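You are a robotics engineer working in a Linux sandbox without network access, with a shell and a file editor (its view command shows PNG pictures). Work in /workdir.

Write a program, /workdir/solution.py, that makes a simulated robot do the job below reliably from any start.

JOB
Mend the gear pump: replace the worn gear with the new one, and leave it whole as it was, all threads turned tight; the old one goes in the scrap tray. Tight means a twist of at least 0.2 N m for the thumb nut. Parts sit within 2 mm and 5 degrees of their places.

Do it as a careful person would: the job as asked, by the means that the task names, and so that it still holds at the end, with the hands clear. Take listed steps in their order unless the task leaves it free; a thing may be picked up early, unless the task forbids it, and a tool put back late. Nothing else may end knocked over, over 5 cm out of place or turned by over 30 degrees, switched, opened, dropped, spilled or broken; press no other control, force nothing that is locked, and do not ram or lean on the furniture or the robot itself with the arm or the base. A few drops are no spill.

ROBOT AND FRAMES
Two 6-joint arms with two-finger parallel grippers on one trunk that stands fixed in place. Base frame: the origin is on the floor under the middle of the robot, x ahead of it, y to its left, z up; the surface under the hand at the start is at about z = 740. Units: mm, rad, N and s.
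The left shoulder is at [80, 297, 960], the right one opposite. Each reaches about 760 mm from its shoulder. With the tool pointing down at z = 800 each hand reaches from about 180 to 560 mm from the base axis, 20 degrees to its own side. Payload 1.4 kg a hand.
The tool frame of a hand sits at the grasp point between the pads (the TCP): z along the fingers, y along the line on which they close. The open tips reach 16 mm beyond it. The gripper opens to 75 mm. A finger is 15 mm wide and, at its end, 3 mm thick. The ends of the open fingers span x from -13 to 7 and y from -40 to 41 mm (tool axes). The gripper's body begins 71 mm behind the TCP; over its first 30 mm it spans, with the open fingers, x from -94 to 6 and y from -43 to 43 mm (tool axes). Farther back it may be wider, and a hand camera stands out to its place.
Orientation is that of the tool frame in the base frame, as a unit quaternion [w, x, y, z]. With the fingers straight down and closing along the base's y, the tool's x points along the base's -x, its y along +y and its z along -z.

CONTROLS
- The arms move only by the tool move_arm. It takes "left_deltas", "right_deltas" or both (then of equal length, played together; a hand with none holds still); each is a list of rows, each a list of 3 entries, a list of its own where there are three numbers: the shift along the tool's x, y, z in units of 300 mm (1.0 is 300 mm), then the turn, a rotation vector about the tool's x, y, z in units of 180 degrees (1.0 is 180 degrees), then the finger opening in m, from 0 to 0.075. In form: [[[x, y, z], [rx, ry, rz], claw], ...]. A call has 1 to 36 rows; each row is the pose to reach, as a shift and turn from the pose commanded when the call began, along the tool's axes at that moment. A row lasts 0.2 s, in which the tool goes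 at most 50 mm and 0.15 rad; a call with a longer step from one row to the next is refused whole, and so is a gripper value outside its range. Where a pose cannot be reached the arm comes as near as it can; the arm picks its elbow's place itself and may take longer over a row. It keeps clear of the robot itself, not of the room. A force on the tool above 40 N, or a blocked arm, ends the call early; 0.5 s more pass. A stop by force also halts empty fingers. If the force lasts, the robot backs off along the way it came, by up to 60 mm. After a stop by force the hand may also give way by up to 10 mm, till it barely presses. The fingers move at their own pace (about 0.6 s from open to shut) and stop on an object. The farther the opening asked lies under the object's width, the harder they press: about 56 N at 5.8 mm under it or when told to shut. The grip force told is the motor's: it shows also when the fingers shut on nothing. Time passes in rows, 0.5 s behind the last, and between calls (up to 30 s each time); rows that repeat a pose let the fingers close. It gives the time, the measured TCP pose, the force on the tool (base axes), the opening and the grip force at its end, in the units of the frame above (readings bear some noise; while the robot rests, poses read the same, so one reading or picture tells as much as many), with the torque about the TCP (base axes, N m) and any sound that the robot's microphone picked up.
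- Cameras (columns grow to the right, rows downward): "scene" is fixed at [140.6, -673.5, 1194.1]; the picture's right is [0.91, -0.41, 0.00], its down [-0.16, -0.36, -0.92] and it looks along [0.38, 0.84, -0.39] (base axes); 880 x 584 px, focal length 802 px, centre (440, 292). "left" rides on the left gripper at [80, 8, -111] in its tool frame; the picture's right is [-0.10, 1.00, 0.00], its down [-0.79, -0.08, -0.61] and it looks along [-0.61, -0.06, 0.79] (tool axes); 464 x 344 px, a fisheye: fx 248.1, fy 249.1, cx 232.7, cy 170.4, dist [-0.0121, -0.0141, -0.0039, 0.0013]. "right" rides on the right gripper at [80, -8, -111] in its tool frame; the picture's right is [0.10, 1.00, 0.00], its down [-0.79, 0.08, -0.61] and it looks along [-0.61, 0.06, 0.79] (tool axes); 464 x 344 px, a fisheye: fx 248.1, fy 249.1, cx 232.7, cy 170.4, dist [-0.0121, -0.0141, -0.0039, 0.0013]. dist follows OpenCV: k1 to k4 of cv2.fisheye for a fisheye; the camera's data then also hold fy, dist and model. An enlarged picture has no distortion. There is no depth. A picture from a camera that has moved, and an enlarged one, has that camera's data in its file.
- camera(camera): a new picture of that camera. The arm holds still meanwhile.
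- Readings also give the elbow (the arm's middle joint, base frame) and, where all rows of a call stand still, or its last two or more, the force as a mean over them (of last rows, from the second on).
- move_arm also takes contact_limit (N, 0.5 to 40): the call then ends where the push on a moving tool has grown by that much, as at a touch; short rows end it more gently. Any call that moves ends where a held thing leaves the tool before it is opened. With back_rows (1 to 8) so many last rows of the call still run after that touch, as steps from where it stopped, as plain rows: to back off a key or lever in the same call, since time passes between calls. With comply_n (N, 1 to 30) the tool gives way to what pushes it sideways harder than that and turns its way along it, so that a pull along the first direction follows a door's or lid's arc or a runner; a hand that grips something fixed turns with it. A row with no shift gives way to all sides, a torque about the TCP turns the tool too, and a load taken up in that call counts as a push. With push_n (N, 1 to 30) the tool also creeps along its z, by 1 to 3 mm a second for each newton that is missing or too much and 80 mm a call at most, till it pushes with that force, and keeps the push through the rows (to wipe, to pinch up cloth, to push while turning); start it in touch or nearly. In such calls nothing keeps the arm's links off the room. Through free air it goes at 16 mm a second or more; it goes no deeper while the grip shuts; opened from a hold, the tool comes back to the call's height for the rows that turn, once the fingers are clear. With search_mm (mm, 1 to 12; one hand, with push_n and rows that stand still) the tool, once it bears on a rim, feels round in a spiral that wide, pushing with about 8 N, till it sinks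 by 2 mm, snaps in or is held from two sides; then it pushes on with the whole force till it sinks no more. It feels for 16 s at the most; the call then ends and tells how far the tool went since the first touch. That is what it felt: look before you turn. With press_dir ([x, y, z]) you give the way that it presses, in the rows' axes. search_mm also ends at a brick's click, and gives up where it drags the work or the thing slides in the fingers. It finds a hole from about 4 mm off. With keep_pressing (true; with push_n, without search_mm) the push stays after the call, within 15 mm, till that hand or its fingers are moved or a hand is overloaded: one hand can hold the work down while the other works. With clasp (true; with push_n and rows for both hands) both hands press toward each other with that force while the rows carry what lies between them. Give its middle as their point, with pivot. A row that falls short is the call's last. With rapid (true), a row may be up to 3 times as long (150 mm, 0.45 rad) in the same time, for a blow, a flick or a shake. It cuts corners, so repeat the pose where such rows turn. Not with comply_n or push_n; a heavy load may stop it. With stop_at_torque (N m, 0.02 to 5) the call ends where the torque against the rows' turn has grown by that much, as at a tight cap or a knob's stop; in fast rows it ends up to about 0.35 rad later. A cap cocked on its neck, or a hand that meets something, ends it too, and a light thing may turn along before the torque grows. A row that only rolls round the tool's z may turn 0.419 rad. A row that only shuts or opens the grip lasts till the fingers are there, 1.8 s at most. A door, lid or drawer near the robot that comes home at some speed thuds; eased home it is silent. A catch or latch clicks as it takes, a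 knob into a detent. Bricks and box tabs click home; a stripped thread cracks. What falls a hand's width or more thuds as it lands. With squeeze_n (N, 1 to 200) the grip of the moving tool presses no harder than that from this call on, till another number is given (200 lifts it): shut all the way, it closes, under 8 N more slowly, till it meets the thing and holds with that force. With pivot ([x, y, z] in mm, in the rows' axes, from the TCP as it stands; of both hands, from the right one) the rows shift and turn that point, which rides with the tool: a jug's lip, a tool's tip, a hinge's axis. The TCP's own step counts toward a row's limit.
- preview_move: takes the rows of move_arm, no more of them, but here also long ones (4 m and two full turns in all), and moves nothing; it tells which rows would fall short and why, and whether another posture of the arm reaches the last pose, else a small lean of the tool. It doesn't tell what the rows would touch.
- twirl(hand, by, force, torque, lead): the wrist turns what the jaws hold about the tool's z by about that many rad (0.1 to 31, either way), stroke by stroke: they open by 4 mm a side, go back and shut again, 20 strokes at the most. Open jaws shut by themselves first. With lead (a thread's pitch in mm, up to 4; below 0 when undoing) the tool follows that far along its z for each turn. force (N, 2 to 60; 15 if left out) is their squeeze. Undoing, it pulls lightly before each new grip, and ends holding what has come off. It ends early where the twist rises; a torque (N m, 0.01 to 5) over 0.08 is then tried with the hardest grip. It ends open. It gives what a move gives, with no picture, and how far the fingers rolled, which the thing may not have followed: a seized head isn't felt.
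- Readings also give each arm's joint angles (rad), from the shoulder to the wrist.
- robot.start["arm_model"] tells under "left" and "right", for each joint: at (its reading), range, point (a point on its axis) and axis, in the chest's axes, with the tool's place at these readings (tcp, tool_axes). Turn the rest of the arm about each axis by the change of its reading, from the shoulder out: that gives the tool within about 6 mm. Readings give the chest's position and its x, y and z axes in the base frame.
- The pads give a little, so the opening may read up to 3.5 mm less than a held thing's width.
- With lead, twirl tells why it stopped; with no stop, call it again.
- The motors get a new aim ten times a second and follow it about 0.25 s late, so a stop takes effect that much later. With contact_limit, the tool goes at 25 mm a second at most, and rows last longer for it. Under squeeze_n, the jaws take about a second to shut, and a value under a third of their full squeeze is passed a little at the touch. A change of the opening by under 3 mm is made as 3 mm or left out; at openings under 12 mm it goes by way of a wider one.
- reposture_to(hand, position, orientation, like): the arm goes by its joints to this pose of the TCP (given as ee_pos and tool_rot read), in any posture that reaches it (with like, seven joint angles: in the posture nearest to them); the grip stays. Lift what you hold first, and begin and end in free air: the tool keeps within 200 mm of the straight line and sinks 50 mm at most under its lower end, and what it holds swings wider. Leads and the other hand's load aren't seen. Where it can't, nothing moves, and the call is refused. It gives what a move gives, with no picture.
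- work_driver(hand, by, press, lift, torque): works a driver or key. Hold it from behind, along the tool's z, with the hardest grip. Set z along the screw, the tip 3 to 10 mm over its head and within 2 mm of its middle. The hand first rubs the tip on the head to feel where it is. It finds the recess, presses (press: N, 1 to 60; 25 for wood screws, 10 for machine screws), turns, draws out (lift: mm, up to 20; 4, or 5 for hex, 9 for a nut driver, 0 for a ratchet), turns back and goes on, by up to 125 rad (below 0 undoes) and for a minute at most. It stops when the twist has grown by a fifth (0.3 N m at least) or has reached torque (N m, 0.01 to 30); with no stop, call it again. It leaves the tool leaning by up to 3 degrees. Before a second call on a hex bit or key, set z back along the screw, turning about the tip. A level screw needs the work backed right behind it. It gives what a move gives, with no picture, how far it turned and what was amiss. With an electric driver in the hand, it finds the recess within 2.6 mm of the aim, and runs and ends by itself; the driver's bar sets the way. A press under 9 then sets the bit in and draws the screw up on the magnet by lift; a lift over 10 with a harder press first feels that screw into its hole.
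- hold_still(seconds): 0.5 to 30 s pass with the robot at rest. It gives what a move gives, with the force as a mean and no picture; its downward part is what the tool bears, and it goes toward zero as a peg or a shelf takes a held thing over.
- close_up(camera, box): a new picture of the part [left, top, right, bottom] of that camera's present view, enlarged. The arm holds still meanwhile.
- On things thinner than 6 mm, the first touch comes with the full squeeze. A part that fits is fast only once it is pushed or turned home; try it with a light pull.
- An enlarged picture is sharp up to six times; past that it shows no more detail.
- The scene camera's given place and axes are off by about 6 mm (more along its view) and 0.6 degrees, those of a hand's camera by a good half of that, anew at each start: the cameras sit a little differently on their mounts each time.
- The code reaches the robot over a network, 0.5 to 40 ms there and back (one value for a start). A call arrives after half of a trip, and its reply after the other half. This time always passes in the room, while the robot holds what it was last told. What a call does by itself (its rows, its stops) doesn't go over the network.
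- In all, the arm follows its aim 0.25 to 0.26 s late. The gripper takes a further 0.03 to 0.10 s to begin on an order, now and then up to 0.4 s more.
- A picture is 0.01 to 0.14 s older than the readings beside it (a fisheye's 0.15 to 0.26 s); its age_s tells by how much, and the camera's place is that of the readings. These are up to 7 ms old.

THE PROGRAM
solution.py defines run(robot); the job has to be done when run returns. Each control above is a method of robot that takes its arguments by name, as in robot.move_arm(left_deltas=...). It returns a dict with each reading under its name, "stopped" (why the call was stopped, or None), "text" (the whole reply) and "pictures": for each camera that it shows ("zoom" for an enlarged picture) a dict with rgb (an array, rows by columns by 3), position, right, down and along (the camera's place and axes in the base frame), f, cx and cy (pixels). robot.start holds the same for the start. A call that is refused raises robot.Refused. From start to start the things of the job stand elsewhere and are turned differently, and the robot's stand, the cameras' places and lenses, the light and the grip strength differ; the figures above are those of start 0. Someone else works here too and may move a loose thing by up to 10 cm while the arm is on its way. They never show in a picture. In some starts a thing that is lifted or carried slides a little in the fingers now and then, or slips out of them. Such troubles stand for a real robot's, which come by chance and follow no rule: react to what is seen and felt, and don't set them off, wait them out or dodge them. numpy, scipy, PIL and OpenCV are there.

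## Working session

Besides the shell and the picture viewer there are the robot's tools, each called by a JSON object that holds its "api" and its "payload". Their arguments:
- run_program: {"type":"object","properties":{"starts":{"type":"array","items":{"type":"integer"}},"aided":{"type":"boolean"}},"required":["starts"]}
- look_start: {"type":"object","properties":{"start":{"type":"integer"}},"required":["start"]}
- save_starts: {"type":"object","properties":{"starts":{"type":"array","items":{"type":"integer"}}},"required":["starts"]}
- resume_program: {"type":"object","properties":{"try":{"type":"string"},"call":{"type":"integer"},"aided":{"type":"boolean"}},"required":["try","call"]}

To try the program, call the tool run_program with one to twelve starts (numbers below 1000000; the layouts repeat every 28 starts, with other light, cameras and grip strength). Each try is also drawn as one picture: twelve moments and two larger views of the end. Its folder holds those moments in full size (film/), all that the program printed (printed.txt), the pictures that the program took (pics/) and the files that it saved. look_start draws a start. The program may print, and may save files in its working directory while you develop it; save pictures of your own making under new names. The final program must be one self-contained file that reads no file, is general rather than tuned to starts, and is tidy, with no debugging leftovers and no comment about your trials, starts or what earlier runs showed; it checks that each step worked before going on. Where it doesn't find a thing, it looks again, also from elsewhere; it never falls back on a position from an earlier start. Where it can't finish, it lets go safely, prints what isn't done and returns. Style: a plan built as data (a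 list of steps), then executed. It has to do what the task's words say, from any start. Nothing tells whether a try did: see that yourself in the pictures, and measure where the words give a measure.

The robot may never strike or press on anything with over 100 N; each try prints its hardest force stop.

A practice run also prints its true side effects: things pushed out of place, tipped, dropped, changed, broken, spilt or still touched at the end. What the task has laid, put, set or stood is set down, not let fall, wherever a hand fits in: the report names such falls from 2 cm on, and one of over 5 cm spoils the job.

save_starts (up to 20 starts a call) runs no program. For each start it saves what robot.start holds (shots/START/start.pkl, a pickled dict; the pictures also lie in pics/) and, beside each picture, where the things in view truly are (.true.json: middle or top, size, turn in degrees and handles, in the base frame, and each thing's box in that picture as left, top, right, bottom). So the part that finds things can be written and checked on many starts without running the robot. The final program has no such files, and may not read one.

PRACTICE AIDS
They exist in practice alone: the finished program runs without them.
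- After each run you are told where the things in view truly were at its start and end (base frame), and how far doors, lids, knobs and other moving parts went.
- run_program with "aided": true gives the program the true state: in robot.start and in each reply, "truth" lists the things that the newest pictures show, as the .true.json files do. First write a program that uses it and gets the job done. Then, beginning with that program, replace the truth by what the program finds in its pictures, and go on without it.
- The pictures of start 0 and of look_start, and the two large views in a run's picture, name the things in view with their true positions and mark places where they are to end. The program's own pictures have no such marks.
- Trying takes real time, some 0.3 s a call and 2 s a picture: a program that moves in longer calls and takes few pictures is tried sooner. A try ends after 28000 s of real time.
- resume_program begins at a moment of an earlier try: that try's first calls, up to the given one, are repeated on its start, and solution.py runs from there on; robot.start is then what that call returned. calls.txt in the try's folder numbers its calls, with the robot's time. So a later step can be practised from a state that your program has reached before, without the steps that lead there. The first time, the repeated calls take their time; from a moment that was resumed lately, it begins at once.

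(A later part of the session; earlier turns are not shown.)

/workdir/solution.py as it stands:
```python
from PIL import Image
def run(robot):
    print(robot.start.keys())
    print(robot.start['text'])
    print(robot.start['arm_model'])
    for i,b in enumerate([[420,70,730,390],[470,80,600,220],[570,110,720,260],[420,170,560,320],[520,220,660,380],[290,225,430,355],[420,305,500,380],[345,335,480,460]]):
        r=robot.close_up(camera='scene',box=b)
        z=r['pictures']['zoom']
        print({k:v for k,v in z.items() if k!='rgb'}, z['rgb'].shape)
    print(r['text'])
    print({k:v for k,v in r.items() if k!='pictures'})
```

View /tmp/m0.png

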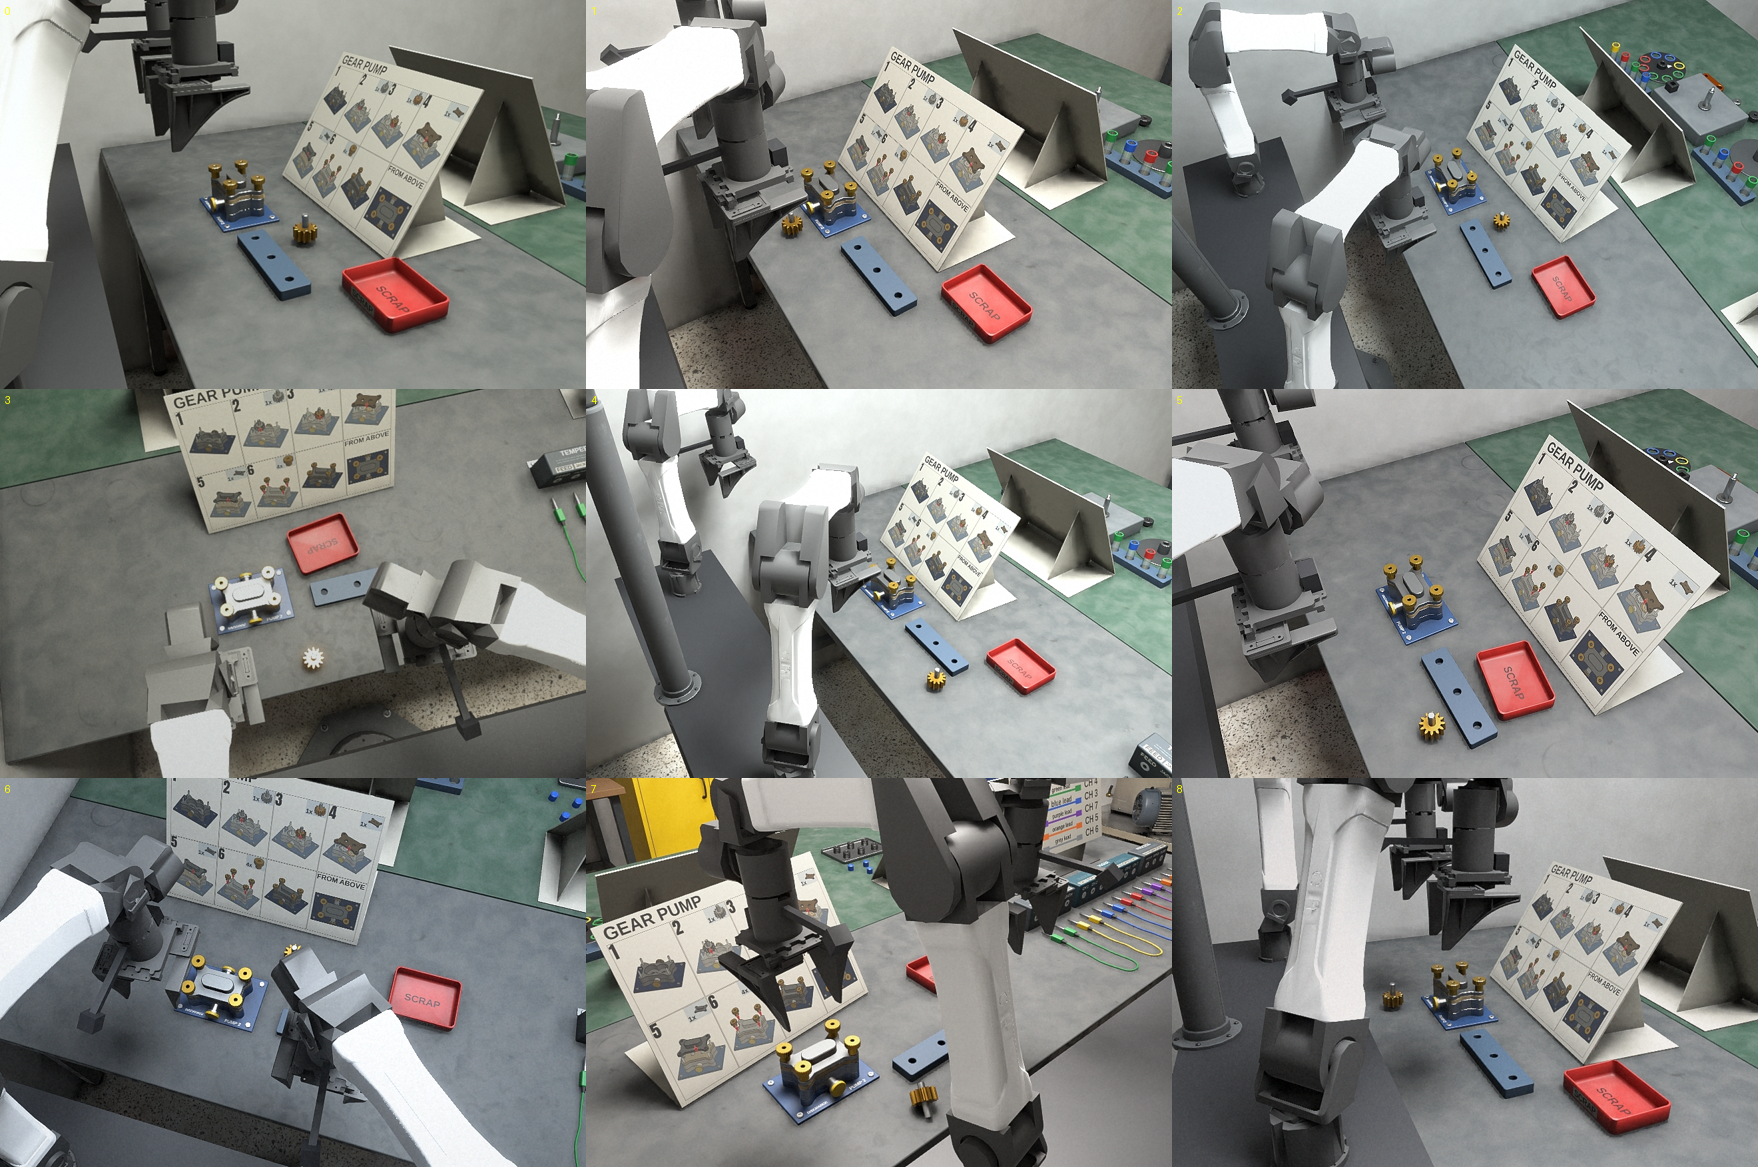

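View /tmp/m9.png

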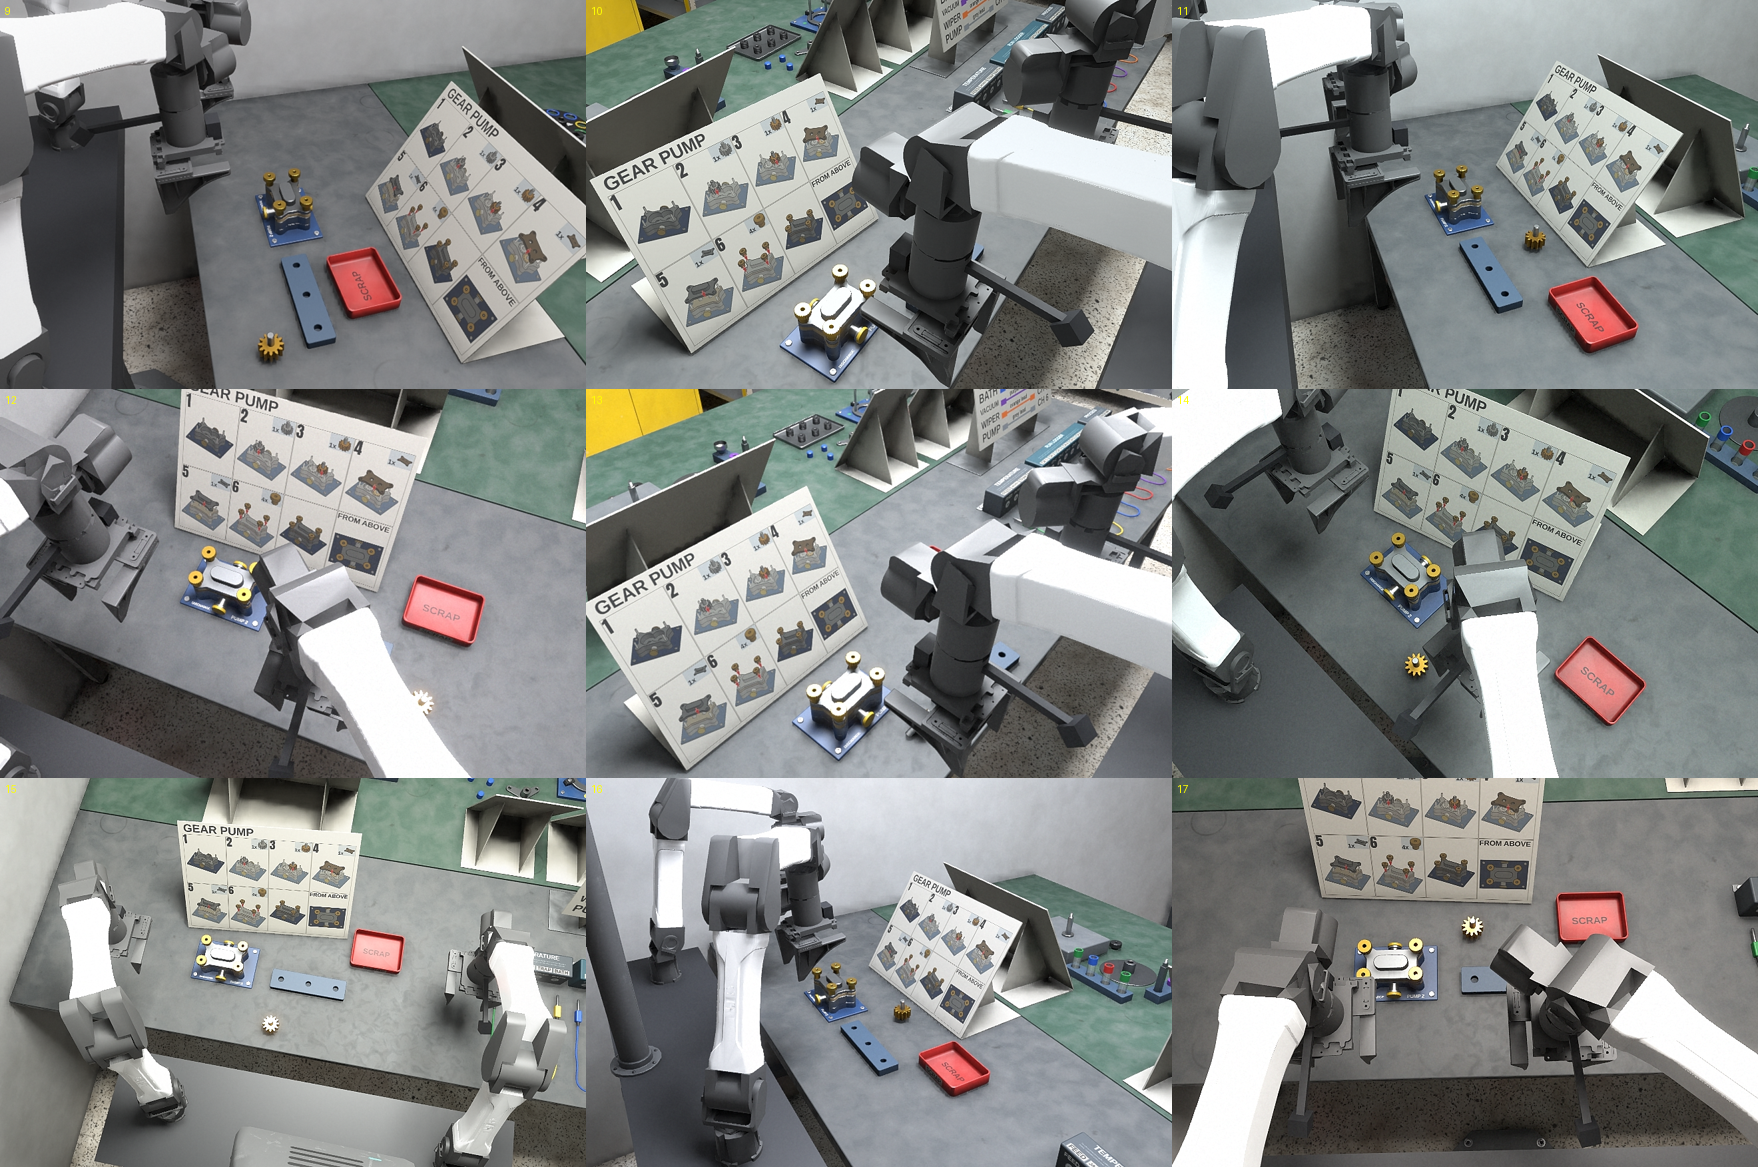

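View /tmp/m18.png

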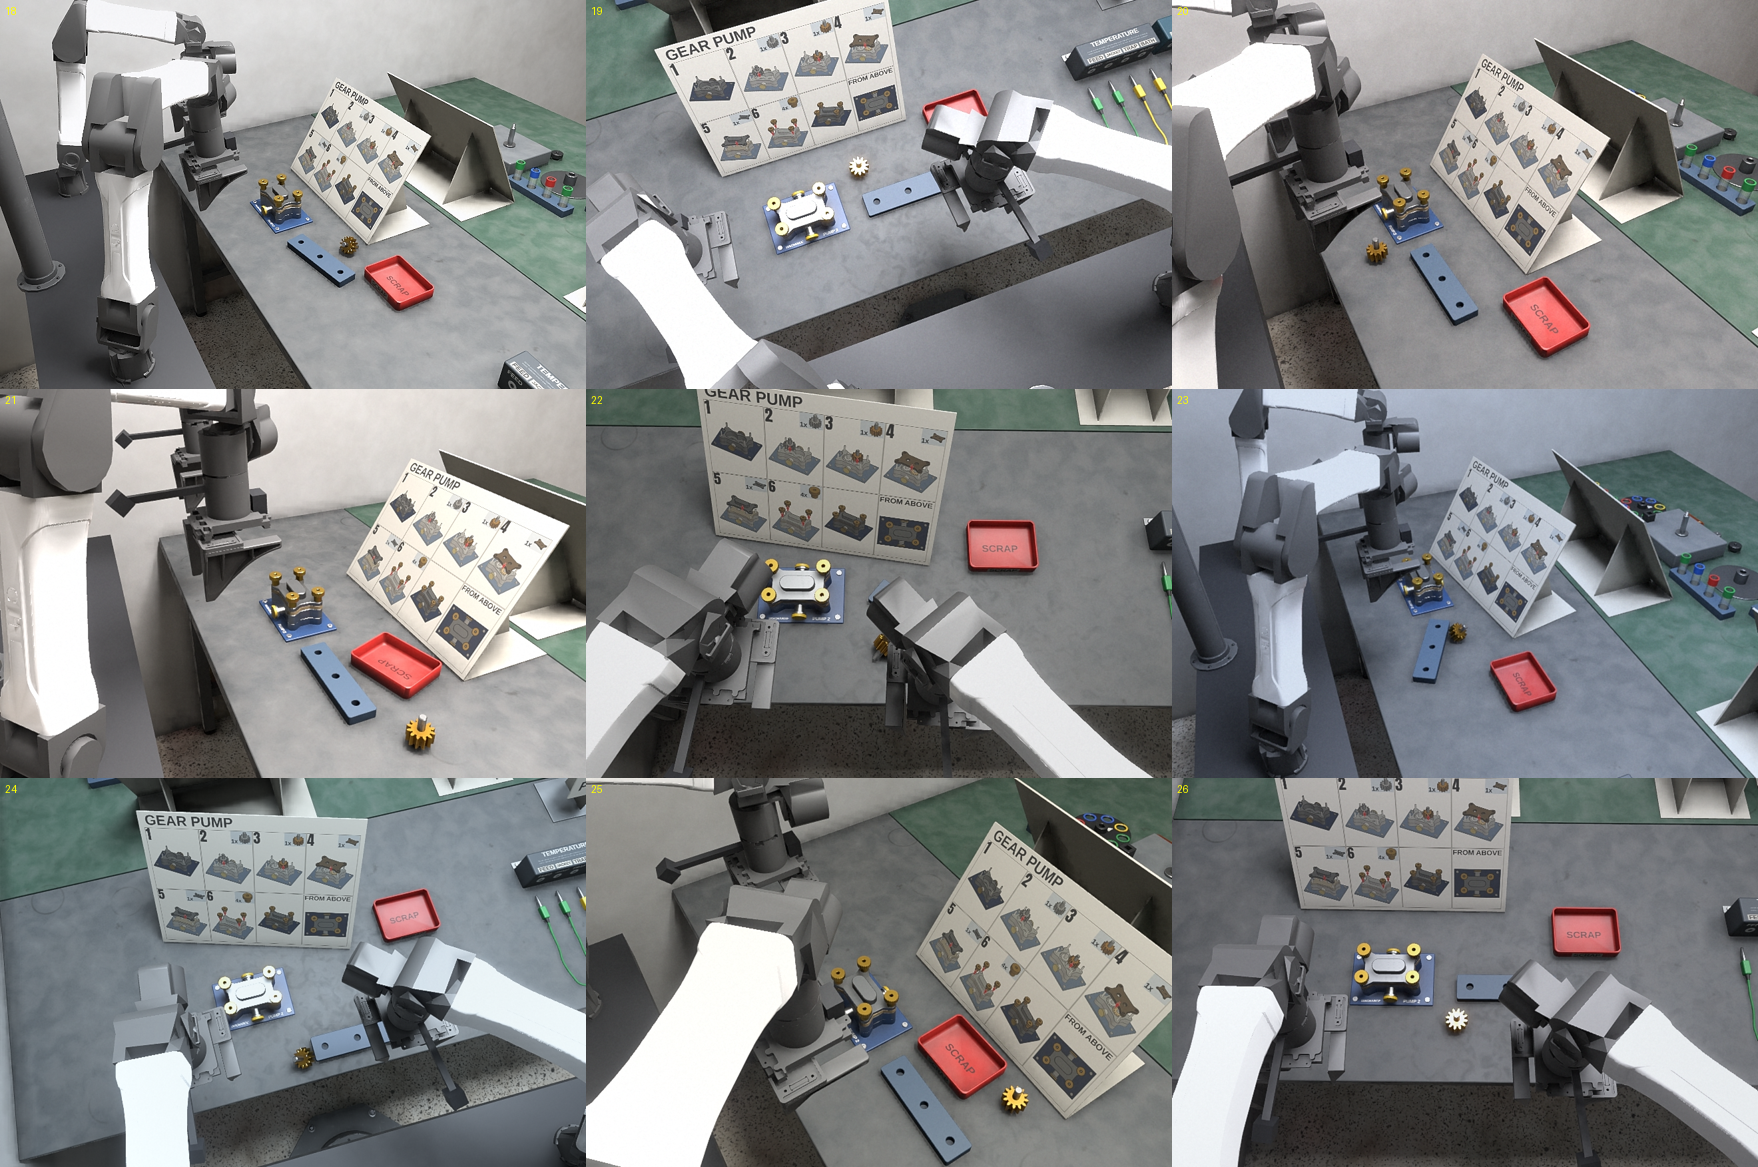

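```bash
mkdir -p /workdir/dev; cd /workdir; cat > dev/base.py <<'E'
import numpy as np, pickle, time, os
from scipy.spatial.transform import Rotation as Rot
np.set_printoptions(precision=2,suppress=True,linewidth=200)
def q2R(q): return Rot.from_quat([q[1],q[2],q[3],q[0]]).as_matrix()
def rv(R): return Rot.from_matrix(R).as_rotvec()
def Rv(v): return Rot.from_rotvec(v).as_matrix()
DOWN=np.diag([-1.,1,-1])
def down(yaw,lean=(0,0,0)): return Rv(np.radians(lean))@Rv([0,0,np.radians(yaw)])@DOWN
class A:
    def __init__(s,robot,h):
        s.r=robot;s.h=h;s.upd(robot.start);s.cp,s.cR=s.p.copy(),s.R.copy();s.g=robot.start[h+'_gripper_width']
    def upd(s,r):
        if s.h+'_ee_pos' in r:
            s.last=r;s.p=np.array(r[s.h+'_ee_pos'],float);s.R=q2R(r[s.h+'_tool_rot']);s.F=np.array(r[s.h+'_force']);s.q=np.array(r[s.h+'_joint angles']);s.w=r[s.h+'_gripper_width']
    def go(s,p=None,R=None,g=None,step=40,hold=0,verbose=True,**kw):
        p=s.cp if p is None else np.array(p,float);R=s.cR if R is None else R;g=s.g if g is None else g
        d=s.cR.T@(p-s.cp);w=rv(s.cR.T@R)
        n=int(max(1,np.ceil(np.linalg.norm(d)/step),np.ceil(np.linalg.norm(w)/0.14)))
        rows=[[list(d*k/n/300),list(w*k/n/np.pi),g/1000] for k in range(1,n+1)]
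        rows+=[rows[-1]]*hold
        t=time.time()
        r=s.r.move_arm(**{s.h+'_deltas':rows},**kw);s.upd(r);s.cp,s.cR,s.g=p.copy(),R,g
        if verbose: print(f"t={r['t']} cmd",p,'err',s.p-p,'rot',np.degrees(rv(s.R@R.T)),'F',s.F,'T',r[s.h+'_torque'],'w',s.w,'ff',r[s.h+'_finger_force'],r['stopped'],list(r.get('pictures',{})),f'{time.time()-t:.1f}s')
        return r
E
cat > /tmp/e.py <<'E'
def run(robot):
    print(os.getcwd(), os.path.exists('/workdir/dev/base.py'), [x for x in dir(robot) if not x.startswith('_')])
    L=A(robot,'left');Rr=A(robot,'right')
    r=Rr.go([300,-250,980],down(0)); print(r['text'])
    r=L.go([438,230,900],down(0)); print(r['text'])
    r=robot.camera(camera='left'); print(r['text'])
    r=robot.close_up(camera='left',box=[100,20,370,220]); print(r['text']); print({k:v for k,v in r['pictures']['zoom'].items() if k!='rgb'},r['pictures']['zoom']['rgb'].shape)
    L.go([438,230,850])
    r=robot.camera(camera='left')
    r=robot.close_up(camera='left',box=[100,20,370,220])
    for d in [[1,0,0],[1,0,0],[1,0,0],[2,0,0],[-1,0,0],[-1,0,0],[-2,0,0],[-3,0,0],[0,1,0],[0,1,0],[0,2,0],[0,-1,0],[0,-1,0],[0,-3,0],[0,0,1],[0,0,2],[0,0,3],[0,0,-1],[0,0,-2],[0,0,-3]]:
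        L.go(L.cp+d)
    L.go([500,230,860],g=0)
    r=robot.camera(camera='left')
    r=robot.close_up(camera='left',box=[100,20,370,220])
    r=robot.close_up(camera='left',box=[190,130,280,200])
    L.go(g=26)
    r=robot.camera(camera='left')
    r=robot.close_up(camera='left',box=[170,120,300,220])
    r=robot.preview_move(left_deltas=[[[-0.3,0,0],[0,0,0],0.03]]); print(r['text'])
    r=robot.camera(camera='scene')
E
cat dev/base.py /tmp/e.py > solution.py
```

```text
(no output)
```

{"api": "run_program", "payload": {"starts": [0]}}

```text
start 0: the program ran to its end; ended at 21 s after 36 calls; force stops 0; side effects: none; picture: runs/004_start0/film.png
truly, at the start (base frame, mm): new gear middle [500.0, 56.0, 768.0], turned -120.0 degrees; beige wear plate middle [438.0, 230.0, 786.0], turned -90.0 degrees; pump cover middle [438.0, 230.0, 801.0], turned -90.0 degrees; thumb nut middle [411.0, 276.0, 810.0], turned -90.0 degrees; thumb nut middle [465.0, 276.0, 810.0], turned -90.0 degrees; thumb nut middle [411.0, 184.0, 810.0], turned -90.0 degrees; thumb nut middle [465.0, 184.0, 810.0], turned -90.0 degrees; scrap top [538.0, -150.0, 744.0], turned -90.0 degrees; gear holder middle [418.0, 10.0, 749.0], turned -90.0 degrees; scrap tray middle [538.0, -150.0, 754.0], turned -90.0 degrees; leaflet middle [685.0, 147.0, 873.0], turned -90.0 degrees
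truly, at the end (base frame, mm): new gear middle [500.0, 56.0, 768.0], turned -120.0 degrees; beige wear plate middle [438.0, 230.0, 786.0], turned -90.0 degrees; pump cover middle [438.0, 230.0, 801.0], turned -90.0 degrees; thumb nut middle [411.0, 276.0, 810.0], turned -90.0 degrees; thumb nut middle [465.0, 276.0, 810.0], turned -90.0 degrees; thumb nut middle [411.0, 184.0, 810.0], turned -90.0 degrees; thumb nut middle [465.0, 184.0, 810.0], turned -90.0 degrees; scrap top [538.0, -150.0, 744.0], turned -90.0 degrees; leaflet middle [685.0, 147.0, 873.0], turned -90.0 degrees; gear holder middle [418.0, 10.0, 749.0], turned -90.0 degrees; green lead middle [359.0, -488.0, 743.0]; scrap tray middle [538.0, -150.0, 754.0], turned -90.0 degrees; green plug middle [477.0, -462.0, 747.0], turned -90.0 degrees; green plug middle [477.0, -514.0, 747.0], turned -90.0 degrees; yellow plug middle [474.0, -566.0, 747.0], turned -90.0 degrees; leaflet middle [929.0, 180.0, 873.0], turned 90.0 degrees
0 ff 0.0 None [] 0.2s
t=9.3 cmd [439. 230. 850.] err [ 0.1  1.3 -2.3] rot [ 0.    0.34 -0.11] F [ 2.7 -1.1  0.3] T [-0.01, -0.02, 0.0] w 75.0 ff 0.1 None [] 0.2s
t=10.0 cmd [436. 230. 850.] err [ 0.   1.2 -2.4] rot [ 0.    0.46 -0.11] F [ 7.6 -0.8  0.5] T [0.02, 0.08, -0.04] w 75.0 ff 0.0 None [] 0.2s
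t=10.7 cmd [436. 231. 850.] err [-0.4  0.4 -2.9] rot [ 0.    0.57 -0.11] F [ 2.4  0.3 -0.3] T [0.01, 0.02, -0.05] w 75.0 ff 0.1 None [] 0.2s
t=11.4 cmd [436. 232. 850.] err [-0.9  0.3 -1.7] rot [0.   0.46 0.  ] F [ 1.4 -0.1 -0.8] T [0.03, -0.02, 0.01] w 75.0 ff 0.1 None [] 0.3s
t=12.1 cmd [436. 234. 850.] err [-1.  -0.3 -1.9] rot [0.   0.46 0.  ] F [ 3.4 -0.4  0.1] T [0.02, 0.01, 0.04] w 75.0 ff 0.0 None [] 0.2s
t=12.8 cmd [436. 233. 850.] err [-1.2  0.4 -1.8] rot [ 0.    0.46 -0.11] F [ 1.2 -0.7 -0.6] T [0.02, -0.03, 0.02] w 75.0 ff 0.2 None [] 0.2s
t=13.5 cmd [436. 232. 850.] err [-1.3  0.7 -1.9] rot [ 0.    0.46 -0.11] F [1.8 0.1 0.6] T [0.01, 0.03, 0.02] w 75.0 ff 0.1 None [] 0.2s
t=14.2 cmd [436. 229. 850.] err [-1.3  1.9 -1.5] rot [ 0.    0.46 -0.11] F [-0.9  0.5 -0.4] T [0.0, 0.0, -0.03] w 75.0 ff 0.1 None [] 0.2s
t=14.9 cmd [436. 229. 851.] err [-1.9  1.3 -2.2] rot [ 0.    0.57 -0.11] F [-0.3  0.1 -0.4] T [0.04, -0.06, -0.01] w 75.0 ff 0.0 None [] 0.2s
t=15.6 cmd [436. 229. 853.] err [-1.9  2.  -3.3] rot [ 0.    0.57 -0.11] F [-1.1  0.4 -2.4] T [0.0, -0.06, 0.04] w 75.0 ff 0.1 None [] 0.2s
t=16.3 cmd [436. 229. 856.] err [-1.1  2.3 -2.9] rot [0.   0.46 0.11] F [-0.5 -0.2 -2.9] T [0.0, -0.08, 0.04] w 75.0 ff 0.1 None [] 0.2s
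t=17.0 cmd [436. 229. 855.] err [-1.   1.3 -2.2] rot [ 0.    0.46 -0.11] F [ 0.2  0.4 -0.4] T [0.01, 0.01, 0.0] w 75.0 ff 0.1 None [] 0.3s
t=17.7 cmd [436. 229. 853.] err [-0.2  1.1 -1. ] rot [ 0.    0.34 -0.11] F [-2.1  0.3 -0.1] T [0.03, -0.01, -0.02] w 75.0 ff 0.0 None [] 0.2s
t=18.4 cmd [436. 229. 850.] err [1.  0.8 1.3] rot [-0.11 -0.11 -0.11] F [ 0.5 -0.4  0.8] T [0.02, 0.05, 0.0] w 75.0 ff 0.1 None [] 0.2s
t=19.8 cmd [500. 230. 860.] err [ 1.  -2.   1.2] rot [-0.11 -0.57  0.  ] F [-11.4   1.7  -0.3] T [-0.03, -0.04, -0.05] w 0.0 ff 43.4 None [] 0.3s
t=21.2 cmd [500. 230. 860.] err [ 1.  -2.1  0.6] rot [-0.11 -0.57  0.  ] F [ 1.9 -0.2  1.1] T [-0.02, 0.01, 0.02] w 26.0 ff 0.0 None [] 0.3s
left hand would fall short: row 1 (row 1: joint 4 at its end (1 is at the shoulder); short by 63.0 mm and 0.0 rad; no clear posture reaches the last pose from here; it does with the tool turned by [0.0, -0.262, 0.0] rad about the base axes)
```

```bash
cd /workdir; head -c 5500 runs/004_start0/printed.txt; ls runs/004_start0/pics | grep png; cat > dev/mont.py <<'E'
import sys
from PIL import Image, ImageDraw
def mont(files,out,cols=2,w=700):
    ims=[Image.open(f).convert('RGB') for f in files]
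    h=int(w*max(i.size[1]/i.size[0] for i in ims))
    M=Image.new('RGB',(w*min(cols,len(ims)),h*((len(ims)+cols-1)//cols)))
    for k,(f,i) in enumerate(zip(files,ims)):
        i=i.resize((w,int(w*i.size[1]/i.size[0])),Image.LANCZOS);ImageDraw.Draw(i).text((4,4),'/'.join(f.split('/')[-3:]),fill='yellow');M.paste(i,((k%cols)*w,(k//cols)*h))
    M.save(out)
if __name__=='__main__': mont(sys.argv[3:],'/tmp/m.png',int(sys.argv[1]),int(sys.argv[2]))
E
python3 dev/mont.py 3 560 $(ls runs/004_start0/pics/*.png | tail -n +4 | head -9)
```

```text
/workdir/runs/004_start0 True ['Refused', 'start']
t=1.9 cmd [ 300. -250.  980.] err [ 1.6  1.  -0.3] rot [-0.23  0.34  0.11] F [3.3 0.8 1.5] T [0.02, 0.05, -0.05] w 75.0 ff 0.0 None [] 0.5s
t: 1.9
left_ee_pos: [294.2, 264.3, 984.2]
left_tool_rot: [0.001, 0.0, 1.0, 0.003]
left_force: [-0.9, 0.3, -0.1]
left_torque: [0.01, 0.0, 0.02]
left_gripper_width: 75.0
left_finger_force: 0.1
left_joint angles: [0.131, 0.031, 0.0, 1.777, 1.333, 1.576, 0.131]
left_elbow: [87.9, 296.0, 1223.9]
right_ee_pos: [301.6, -249.0, 979.7]
right_tool_rot: [-0.003, -0.001, 1.0, -0.002]
right_force: [3.3, 0.8, 1.5]
right_torque: [0.02, 0.05, -0.05]
right_gripper_width: 75.0
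right_finger_force: 0.0
right_joint angles: [0.178, 0.073, 0.0, 1.751, 1.323, 1.573, 0.176]
right_elbow: [98.9, -293.0, 1222.9]
right joints allow a turn about the tool's z of: [1.92, -2.269]
chest position: [0.0, 0.1, 959.9]
chest axes: [[1.0, 0.0, 0.0], [0.0, 1.0, 0.0], [0.0, 0.0, 1.0]]
t=3.4 cmd [438. 230. 900.] err [-1.7  1.2  2. ] rot [ 0.    0.11 -0.11] F [-6.5  2.3 -0.9] T [0.02, 0.01, -0.06] w 75.0 ff 0.0 None [] 0.4s
t: 3.4
left_ee_pos: [436.3, 231.2, 902.0]
left_tool_rot: [-0.001, 0.001, 1.0, 0.0]
left_force: [-6.5, 2.3, -0.9]
left_torque: [0.02, 0.01, -0.06]
left_gripper_width: 75.0
left_finger_force: 0.0
left_joint angles: [0.162, 0.632, 0.0, 1.302, 1.21, 1.571, 0.161]
left_elbow: [234.0, 272.0, 1173.1]
right_ee_pos: [301.5, -249.5, 979.6]
right_tool_rot: [-0.003, 0.0, 1.0, -0.002]
right_force: [2.6, 0.5, 1.1]
right_torque: [0.0, 0.03, -0.03]
right_gripper_width: 75.0
right_finger_force: 0.1
right_joint angles: [0.176, 0.073, 0.0, 1.751, 1.323, 1.574, 0.178]
right_elbow: [98.9, -293.0, 1222.9]
left joints allow a turn about the tool's z of: [2.269, -1.92]
chest position: [0.0, 0.1, 959.9]
chest axes: [[1.0, 0.0, 0.0], [0.0, 1.0, 0.0], [0.0, 0.0, 1.0]]
taken
1.29 times; it has an f, cx and cy of its own
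{'position': array([ 355.7,  238.9, 1012.3]), 'right': array([ 0.1 ,  0.99, -0.  ]), 'down': array([ 0.79, -0.08,  0.61]), 'along': array([ 0.61, -0.06, -0.79]), 'f': 319.6, 'cx': 226.5, 'cy': 324.9, 'age_s': 0.238} (464, 464, 3)
t=4.3 cmd [438. 230. 850.] err [2.  1.1 3.5] rot [-0.11 -0.23 -0.11] F [ 2.4 -0.1  2. ] T [0.03, 0.05, 0.01] w 75.0 ff 0.1 None [] 0.2s
t=5.1 cmd [439. 230. 850.] err [1.  0.9 2. ] rot [-0.11 -0.23 -0.11] F [ 2.  -0.6  0.9] T [0.01, -0.01, 0.0] w 75.0 ff 0.0 None [] 0.2s
t=5.8 cmd [440. 230. 850.] err [0.1 1.4 1.9] rot [-0.11 -0.23 -0.11] F [-0.5  0.  -0.2] T [0.0, 0.01, 0.03] w 75.0 ff 0.1 None [] 0.3s
t=6.5 cmd [441. 230. 850.] err [-0.2  0.9  1. ] rot [ 0.   -0.11 -0.11] F [-1.8  0.2 -1.6] T [0.01, -0.07, -0.03] w 75.0 ff 0.1 None [] 0.2s
t=7.2 cmd [443. 230. 850.] err [-0.4  1.   0.5] rot [-0.11 -0.23 -0.11] F [-2.3  0.6  0.1] T [0.07, -0.01, 0.01] w 75.0 ff 0.2 None [] 0.2s
t=7.9 cmd [442. 230. 850.] err [1.  1.6 0.6] rot [-0.11 -0.23  0.  ] F [-3.9  0.7 -0.4] T [0.0, -0.03, 0.02] w 75.0 ff 0.1 None [] 0.2s
t=8.6 cmd [441. 230. 850.] err [1.6 1.  0.6] rot [-0.11 -0.23  0.  ] F [-0.4 -0.6  0.6] T [0.01, -0.03, 0.01] w 75.0 ff 0.0 None [] 0.2s
t=9.3 cmd [439. 230. 850.] err [ 0.1  1.3 -2.3] rot [ 0.    0.34 -0.11] F [ 2.7 -1.1  0.3] T [-0.01, -0.02, 0.0] w 75.0 ff 0.1 None [] 0.2s
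t=10.0 cmd [436. 230. 850.] err [ 0.   1.2 -2.4] rot [ 0.    0.46 -0.11] F [ 7.6 -0.8  0.5] T [0.02, 0.08, -0.04] w 75.0 ff 0.0 None [] 0.2s
t=10.7 cmd [436. 231. 850.] err [-0.4  0.4 -2.9] rot [ 0.    0.57 -0.11] F [ 2.4  0.3 -0.3] T [0.01, 0.02, -0.05] w 75.0 ff 0.1 None [] 0.2s
t=11.4 cmd [436. 232. 850.] err [-0.9  0.3 -1.7] rot [0.   0.46 0.  ] F [ 1.4 -0.1 -0.8] T [0.03, -0.02, 0.01] w 75.0 ff 0.1 None [] 0.3s
t=12.1 cmd [436. 234. 850.] err [-1.  -0.3 -1.9] rot [0.   0.46 0.  ] F [ 3.4 -0.4  0.1] T [0.02, 0.01, 0.04] w 75.0 ff 0.0 None [] 0.2s
t=12.8 cmd [436. 233. 850.] err [-1.2  0.4 -1.8] rot [ 0.    0.46 -0.11] F [ 1.2 -0.7 -0.6] T [0.02, -0.03, 0.02] w 75.0 ff 0.2 None [] 0.2s
t=13.5 cmd [436. 232. 850.] err [-1.3  0.7 -1.9] rot [ 0.    0.46 -0.11] F [1.8 0.1 0.6] T [0.01, 0.03, 0.02] w 75.0 ff 0.1 None [] 0.2s
t=14.2 cmd [436. 229. 850.] err [-1.3  1.9 -1.5] rot [ 0.    0.46 -0.11] F [-0.9  0.5 -0.4] T [0.0, 0.0, -0.03] w 75.0 ff 0.1 None [] 0.2s
t=14.9 cmd [436. 229. 851.] err [-1.9  1.3 -2.2] rot [ 0.    0.57 -0.11] F [-0.3  0.1 -0.4] T [0.04, -0.06, -0.01] w 75.0 ff 0.0 None [] 0.2s
t=15.6 cmd [436. 229. 853.] err [-1.9  2.  -3.3] rot [ 0.    0.57 -0.11] F [-1.1  0.4 -2.4] T [0.0, -0.06, 0.04] w 75.0 ff 0.1 None [] 0.2s
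t=16.3 cmd [436. 229. 856.] err [-1.1  2.3 -2.9] rot [0.   0.46 0.11] F [-0.5 -0.2 -2.9] T [0.0, -0.08, 0.04] w 75.0 ff 0.1 None [] 0.2s
t=17.0 cmd [436. 229. 855.] err [-1.   1.3 -2.2] rot [ 0.    0.46 -0.11] F [ 0.2  0.4 -0.4] T [0.01, 0.01, 0.0] w 75.0 ff 0.1 None [] 0.3s
t=17.7 cmd [436. 229. 853.] err [-0.2  1.1 -1. ] rot [ 0.    0.34 -0.11] F [-2.1  0.3 -0.1] T [0.03, -0.01, -0.02] w 75.0 ff 0.0 None [] 0.2s
t=18.4 cmd [436. 229. 850.] err [1.  0.8 1.3] rot [-0.11 -0.11 -0.11] F [ 0.5 -0.4  0.8] T [0.02, 0.05, 0.0] w 75.0 ff 0.1 None [] 0.2s
t=19.8 cmd [500. 230. 860.] err [ 1.  -2.   1.2] rot [-0.11 -0.57  0.  ] F [-11.4   1.7  -0.3] T [-0.03, -0.04, -0.05] w 0.0 ff 43.4 None [] 0.3s
t=21.2 cmd [500. 230. 860.] err [ 1.  -2.1  0.6] rot [-0.11 -0.57  0.  ] F [ 1.9 -0.2  1.1] T [-0.02, 0.01, 0.02] w 26.0 ff 0.0 None [] 0.3s
left hand would fall short: row 1 (row 1: joint 4 at its end (1 is at the shoulder); short by 63.0 mm and 0.0 rad; no clear posture reaches the last pose from here; it does with the t000_left.png
000_right.png
000_scene.png
003_left.png
004_zoom.png
006_left.png
007_zoom.png
032_left.png
033_zoom.png
034_zoom.png
036_left.png
037_zoom.png
039_scene.png
```

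View /tmp/m.png

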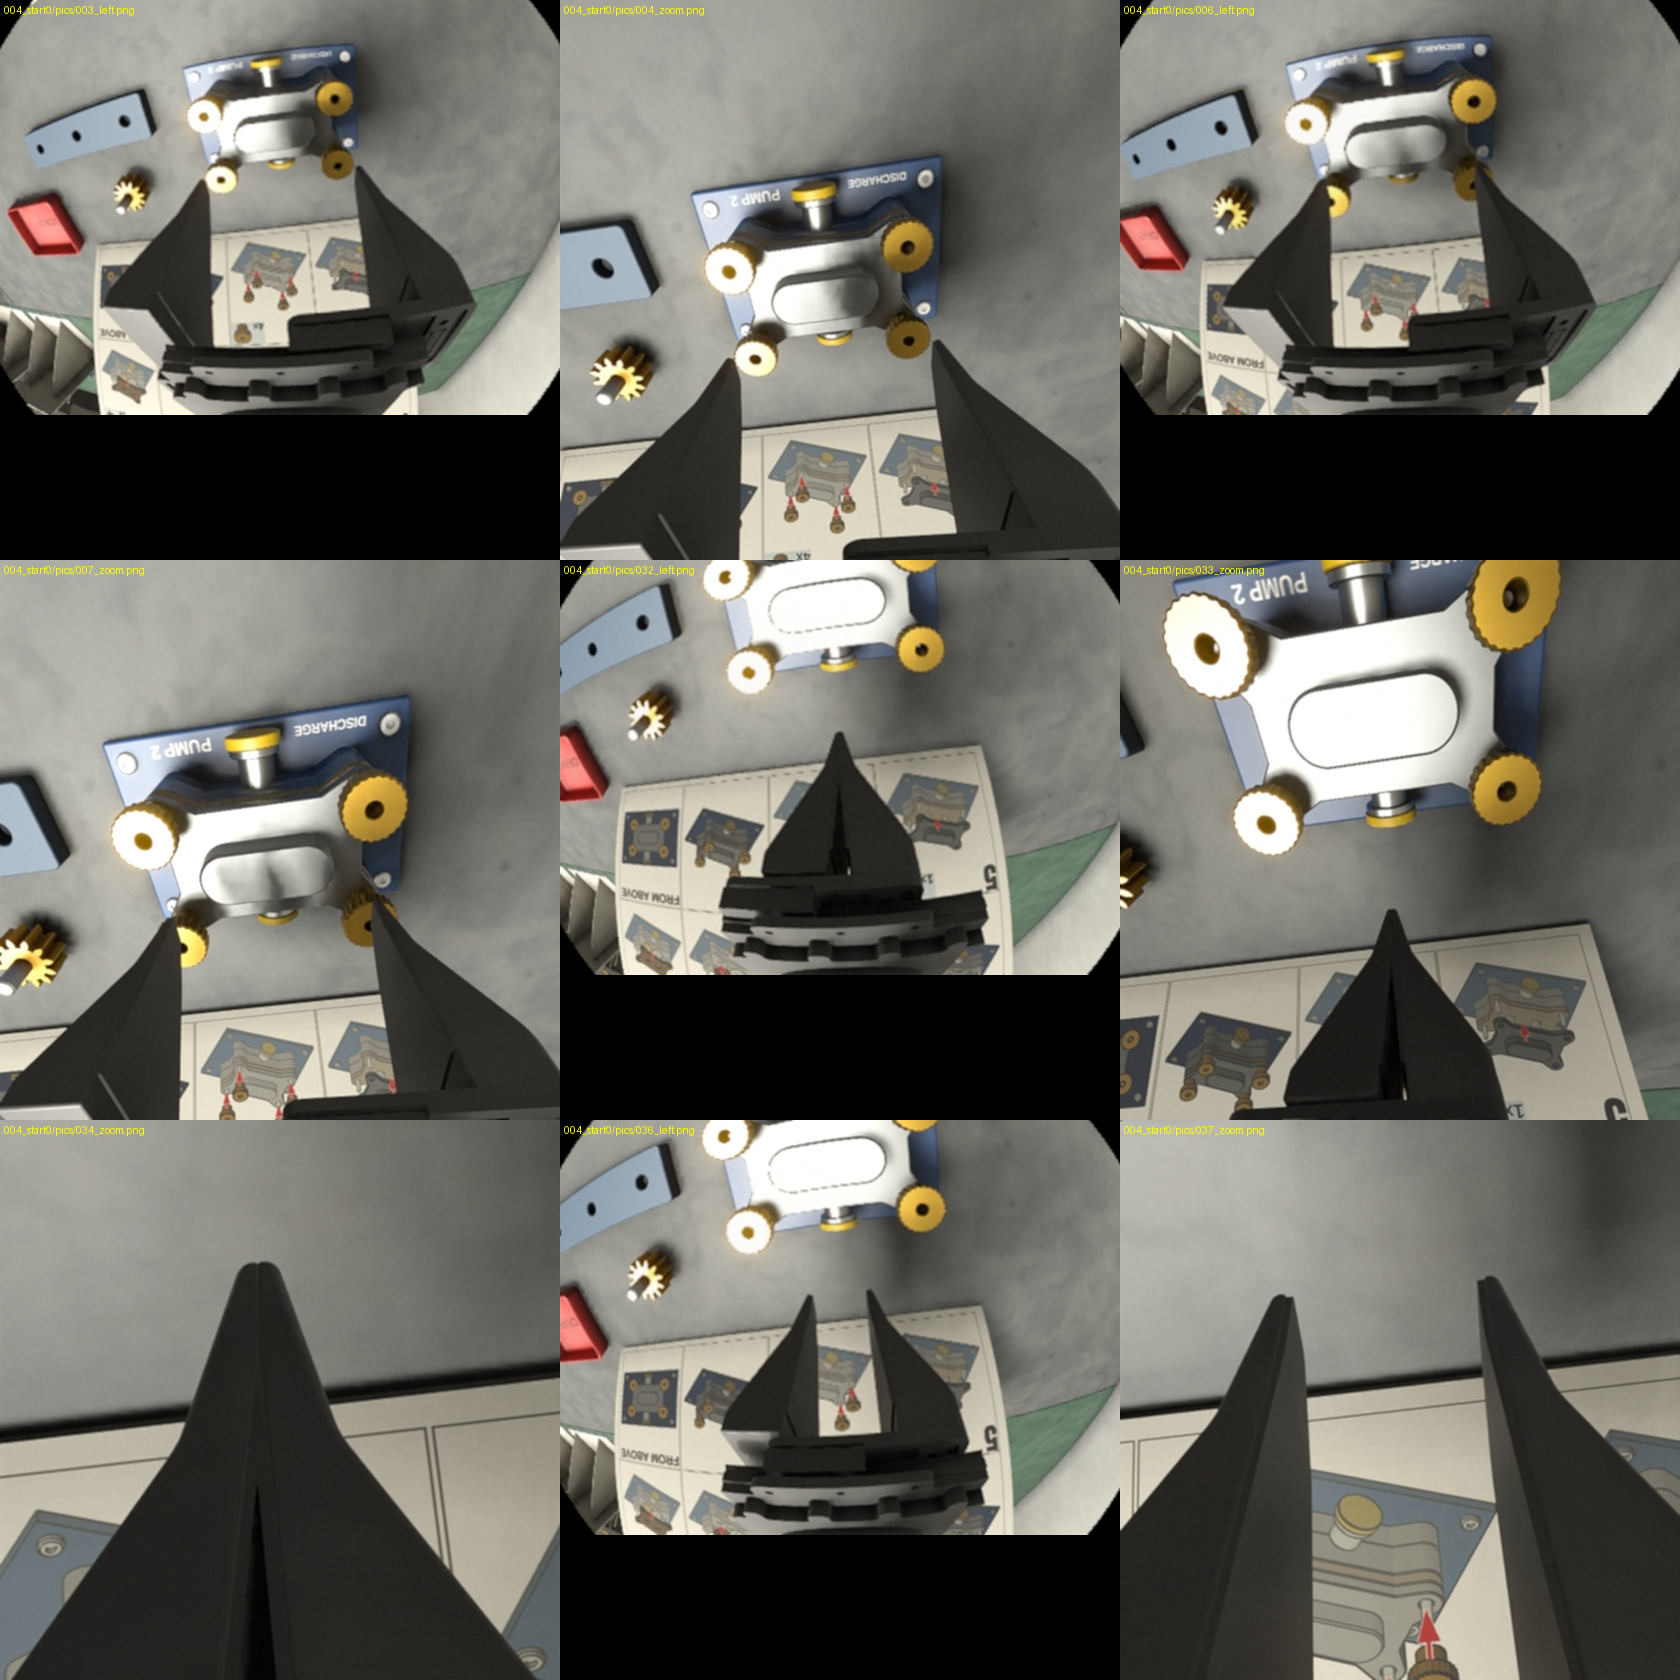

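```bash
cd /workdir; cat > /tmp/e.py <<'E'
def run(robot):
    L=A(robot,'left');Rr=A(robot,'right')
    Rr.go([250,-400,1000],down(0)); L.go([220,480,1000],down(0))
    r=robot.camera(camera='scene'); c=r['pictures']['scene']; T={o['name']:o for o in r['truth']}
    out=[]
    for n,rad in [('pump cover',95),('new gear',35),('gear holder',105),('scrap tray',90)]:
        if n not in T: continue
        p=np.array(T[n]['centre'])-[0,0,22 if n=='pump cover' else 0]-c['position']; z=p@c['along']; u=c['cx']+c['f']*p@c['right']/z; v=c['cy']+c['f']*p@c['down']/z; k=rad*c['f']/z
        try: robot.close_up(camera='scene',box=[u-k,v-k*.66,u+k,v+k*.66])
        except robot.Refused as e: print(e)
E
cat dev/base.py /tmp/e.py > solution.py
```

```text
(no output)
```

{"api": "run_program", "payload": {"starts": [26,21,7], "aided": true}}

```text
start 26: the program ran to its end; ended at 4 s after 5 calls; force stops 0; side effects: none; picture: runs/005_start26/film.png
truly, at the start (base frame, mm): new gear middle [449.0, 104.0, 768.0], turned 80.0 degrees; beige wear plate middle [538.0, 230.0, 786.0], turned -90.0 degrees; pump cover middle [538.0, 230.0, 801.0], turned -90.0 degrees; thumb nut middle [511.0, 276.0, 810.0], turned -90.0 degrees; thumb nut middle [565.0, 276.0, 810.0], turned -90.0 degrees; thumb nut middle [511.0, 184.0, 810.0], turned -90.0 degrees; thumb nut middle [565.0, 184.0, 810.0], turned -90.0 degrees; scrap top [638.0, -150.0, 744.0], turned -90.0 degrees; gear holder middle [518.0, 10.0, 749.0], turned -90.0 degrees
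truly, at the end (base frame, mm): new gear middle [449.0, 104.0, 768.0], turned 80.0 degrees; beige wear plate middle [538.0, 230.0, 786.0], turned -90.0 degrees; pump cover middle [538.0, 230.0, 801.0], turned -90.0 degrees; thumb nut middle [511.0, 276.0, 810.0], turned -90.0 degrees; thumb nut middle [565.0, 276.0, 810.0], turned -90.0 degrees; thumb nut middle [511.0, 184.0, 810.0], turned -90.0 degrees; thumb nut middle [565.0, 184.0, 810.0], turned -90.0 degrees; scrap top [638.0, -150.0, 744.0], turned -90.0 degrees; green lead middle [459.0, -488.0, 743.0]; green plug middle [577.0, -462.0, 747.0], turned -90.0 degrees; green plug middle [577.0, -514.0, 747.0], turned -90.0 degrees; yellow plug middle [574.0, -566.0, 747.0], turned -90.0 degrees
t=2.5 cmd [ 250. -400. 1000.] err [-1.4 -0.6 -0.4] rot [-0.34  0.23 -0.34] F [ 3.3 -0.3  1.9] T [-0.05, 0.07, -0.06] w 74.9 ff 0.1 None [] 0.7s
t=4.0 cmd [ 220.  480. 1000.] err [-0.4 -0.7  0.7] rot [0.46 0.   0.  ] F [-1.5 -1.5  0.8] T [-0.01, 0.03, 0.09] w 74.9 ff 0.1 None [] 0.7s

start 21: the program ran to its end; ended at 4 s after 5 calls; force stops 0; side effects: none; picture: runs/005_start21/film.png
truly, at the start (base frame, mm): new gear middle [521.0, -256.0, 768.0], turned 71.0 degrees; beige wear plate middle [488.0, 130.0, 786.0], turned -90.0 degrees; pump cover middle [488.0, 130.0, 801.0], turned -90.0 degrees; thumb nut middle [461.0, 176.0, 810.0], turned -90.0 degrees; thumb nut middle [515.0, 176.0, 810.0], turned -90.0 degrees; thumb nut middle [461.0, 84.0, 810.0], turned -90.0 degrees; thumb nut middle [515.0, 84.0, 810.0], turned -90.0 degrees; scrap top [581.0, -98.0, 744.0], turned 109.0 degrees; gear holder middle [468.0, -90.0, 749.0], turned -90.0 degrees; scrap tray middle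 [581.0, -98.0, 754.0], turned 109.0 degrees
truly, at the end (base frame, mm): new gear middle [521.0, -256.0, 768.0], turned 71.0 degrees; beige wear plate middle [488.0, 130.0, 786.0], turned -90.0 degrees; pump cover middle [488.0, 130.0, 801.0], turned -90.0 degrees; thumb nut middle [461.0, 176.0, 810.0], turned -90.0 degrees; thumb nut middle [515.0, 176.0, 810.0], turned -90.0 degrees; thumb nut middle [461.0, 84.0, 810.0], turned -90.0 degrees; thumb nut middle [515.0, 84.0, 810.0], turned -90.0 degrees; scrap top [581.0, -98.0, 744.0], turned 109.0 degrees; green lead middle [408.0, -588.0, 743.0]; green plug middle [527.0, -562.0, 747.0], turned -90.0 degrees; green plug middle [527.0, -614.0, 747.0], turned -90.0 degrees
t=2.4 cmd [ 250. -400. 1000.] err [-0.7 -0.5 -1. ] rot [-0.57  0.    0.  ] F [-2.3  1.5 -2. ] T [-0.03, -0.01, -0.05] w 75.0 ff 0.0 None [] 0.8s
t=4.3 cmd [ 220.  480. 1000.] err [-4.7  1.  -6.3] rot [0.69 0.23 0.  ] F [-3.1 -2.7 -2.7] T [0.07, -0.04, 0.05] w 75.0 ff 0.0 None [] 0.6s

start 7: the program ran to its end; ended at 4 s after 5 calls; force stops 0; side effects: none; picture: runs/005_start7/film.png
truly, at the start (base frame, mm): new gear middle [288.0, 190.0, 759.0], turned 2.0 degrees; beige wear plate middle [438.0, 280.0, 786.0], turned -90.0 degrees; pump cover middle [438.0, 280.0, 801.0], turned -90.0 degrees; thumb nut middle [411.0, 326.0, 810.0], turned -90.0 degrees; thumb nut middle [465.0, 326.0, 810.0], turned -90.0 degrees; thumb nut middle [411.0, 234.0, 810.0], turned -90.0 degrees; thumb nut middle [465.0, 234.0, 810.0], turned -90.0 degrees; scrap top [538.0, -100.0, 744.0], turned -90.0 degrees; gear holder middle [368.0, 74.0, 749.0], turned -89.0 degrees; leaflet middle [650.0, 286.0, 873.0], turned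 -82.0 degrees; scrap tray middle [538.0, -100.0, 754.0], turned -90.0 degrees
truly, at the end (base frame, mm): new gear middle [288.0, 190.0, 759.0], turned 2.0 degrees; beige wear plate middle [438.0, 280.0, 786.0], turned -90.0 degrees; pump cover middle [438.0, 280.0, 801.0], turned -90.0 degrees; thumb nut middle [411.0, 326.0, 810.0], turned -90.0 degrees; thumb nut middle [465.0, 326.0, 810.0], turned -90.0 degrees; thumb nut middle [411.0, 234.0, 810.0], turned -90.0 degrees; thumb nut middle [465.0, 234.0, 810.0], turned -90.0 degrees; scrap top [538.0, -100.0, 744.0], turned -90.0 degrees; green lead middle [359.0, -438.0, 743.0]; green plug middle [477.0, -412.0, 747.0], turned -90.0 degrees; green plug middle [477.0, -464.0, 747.0], turned -90.0 degrees; yellow plug middle [474.0, -516.0, 747.0], turned -90.0 degrees
t=2.6 cmd [ 250. -400. 1000.] err [ 2.4  0.1 -2.5] rot [-0.11 -0.11  0.  ] F [-2.7  1.4 -2.7] T [-0.03, -0.04, -0.05] w 74.9 ff 0.1 None [] 0.8s
t=4.1 cmd [ 220.  480. 1000.] err [ 1.3 -0.3  2.3] rot [-0.11 -0.23 -0.34] F [4.  2.8 1.6] T [0.01, -0.05, 0.05] w 74.9 ff 0.1 None [] 0.5s
```

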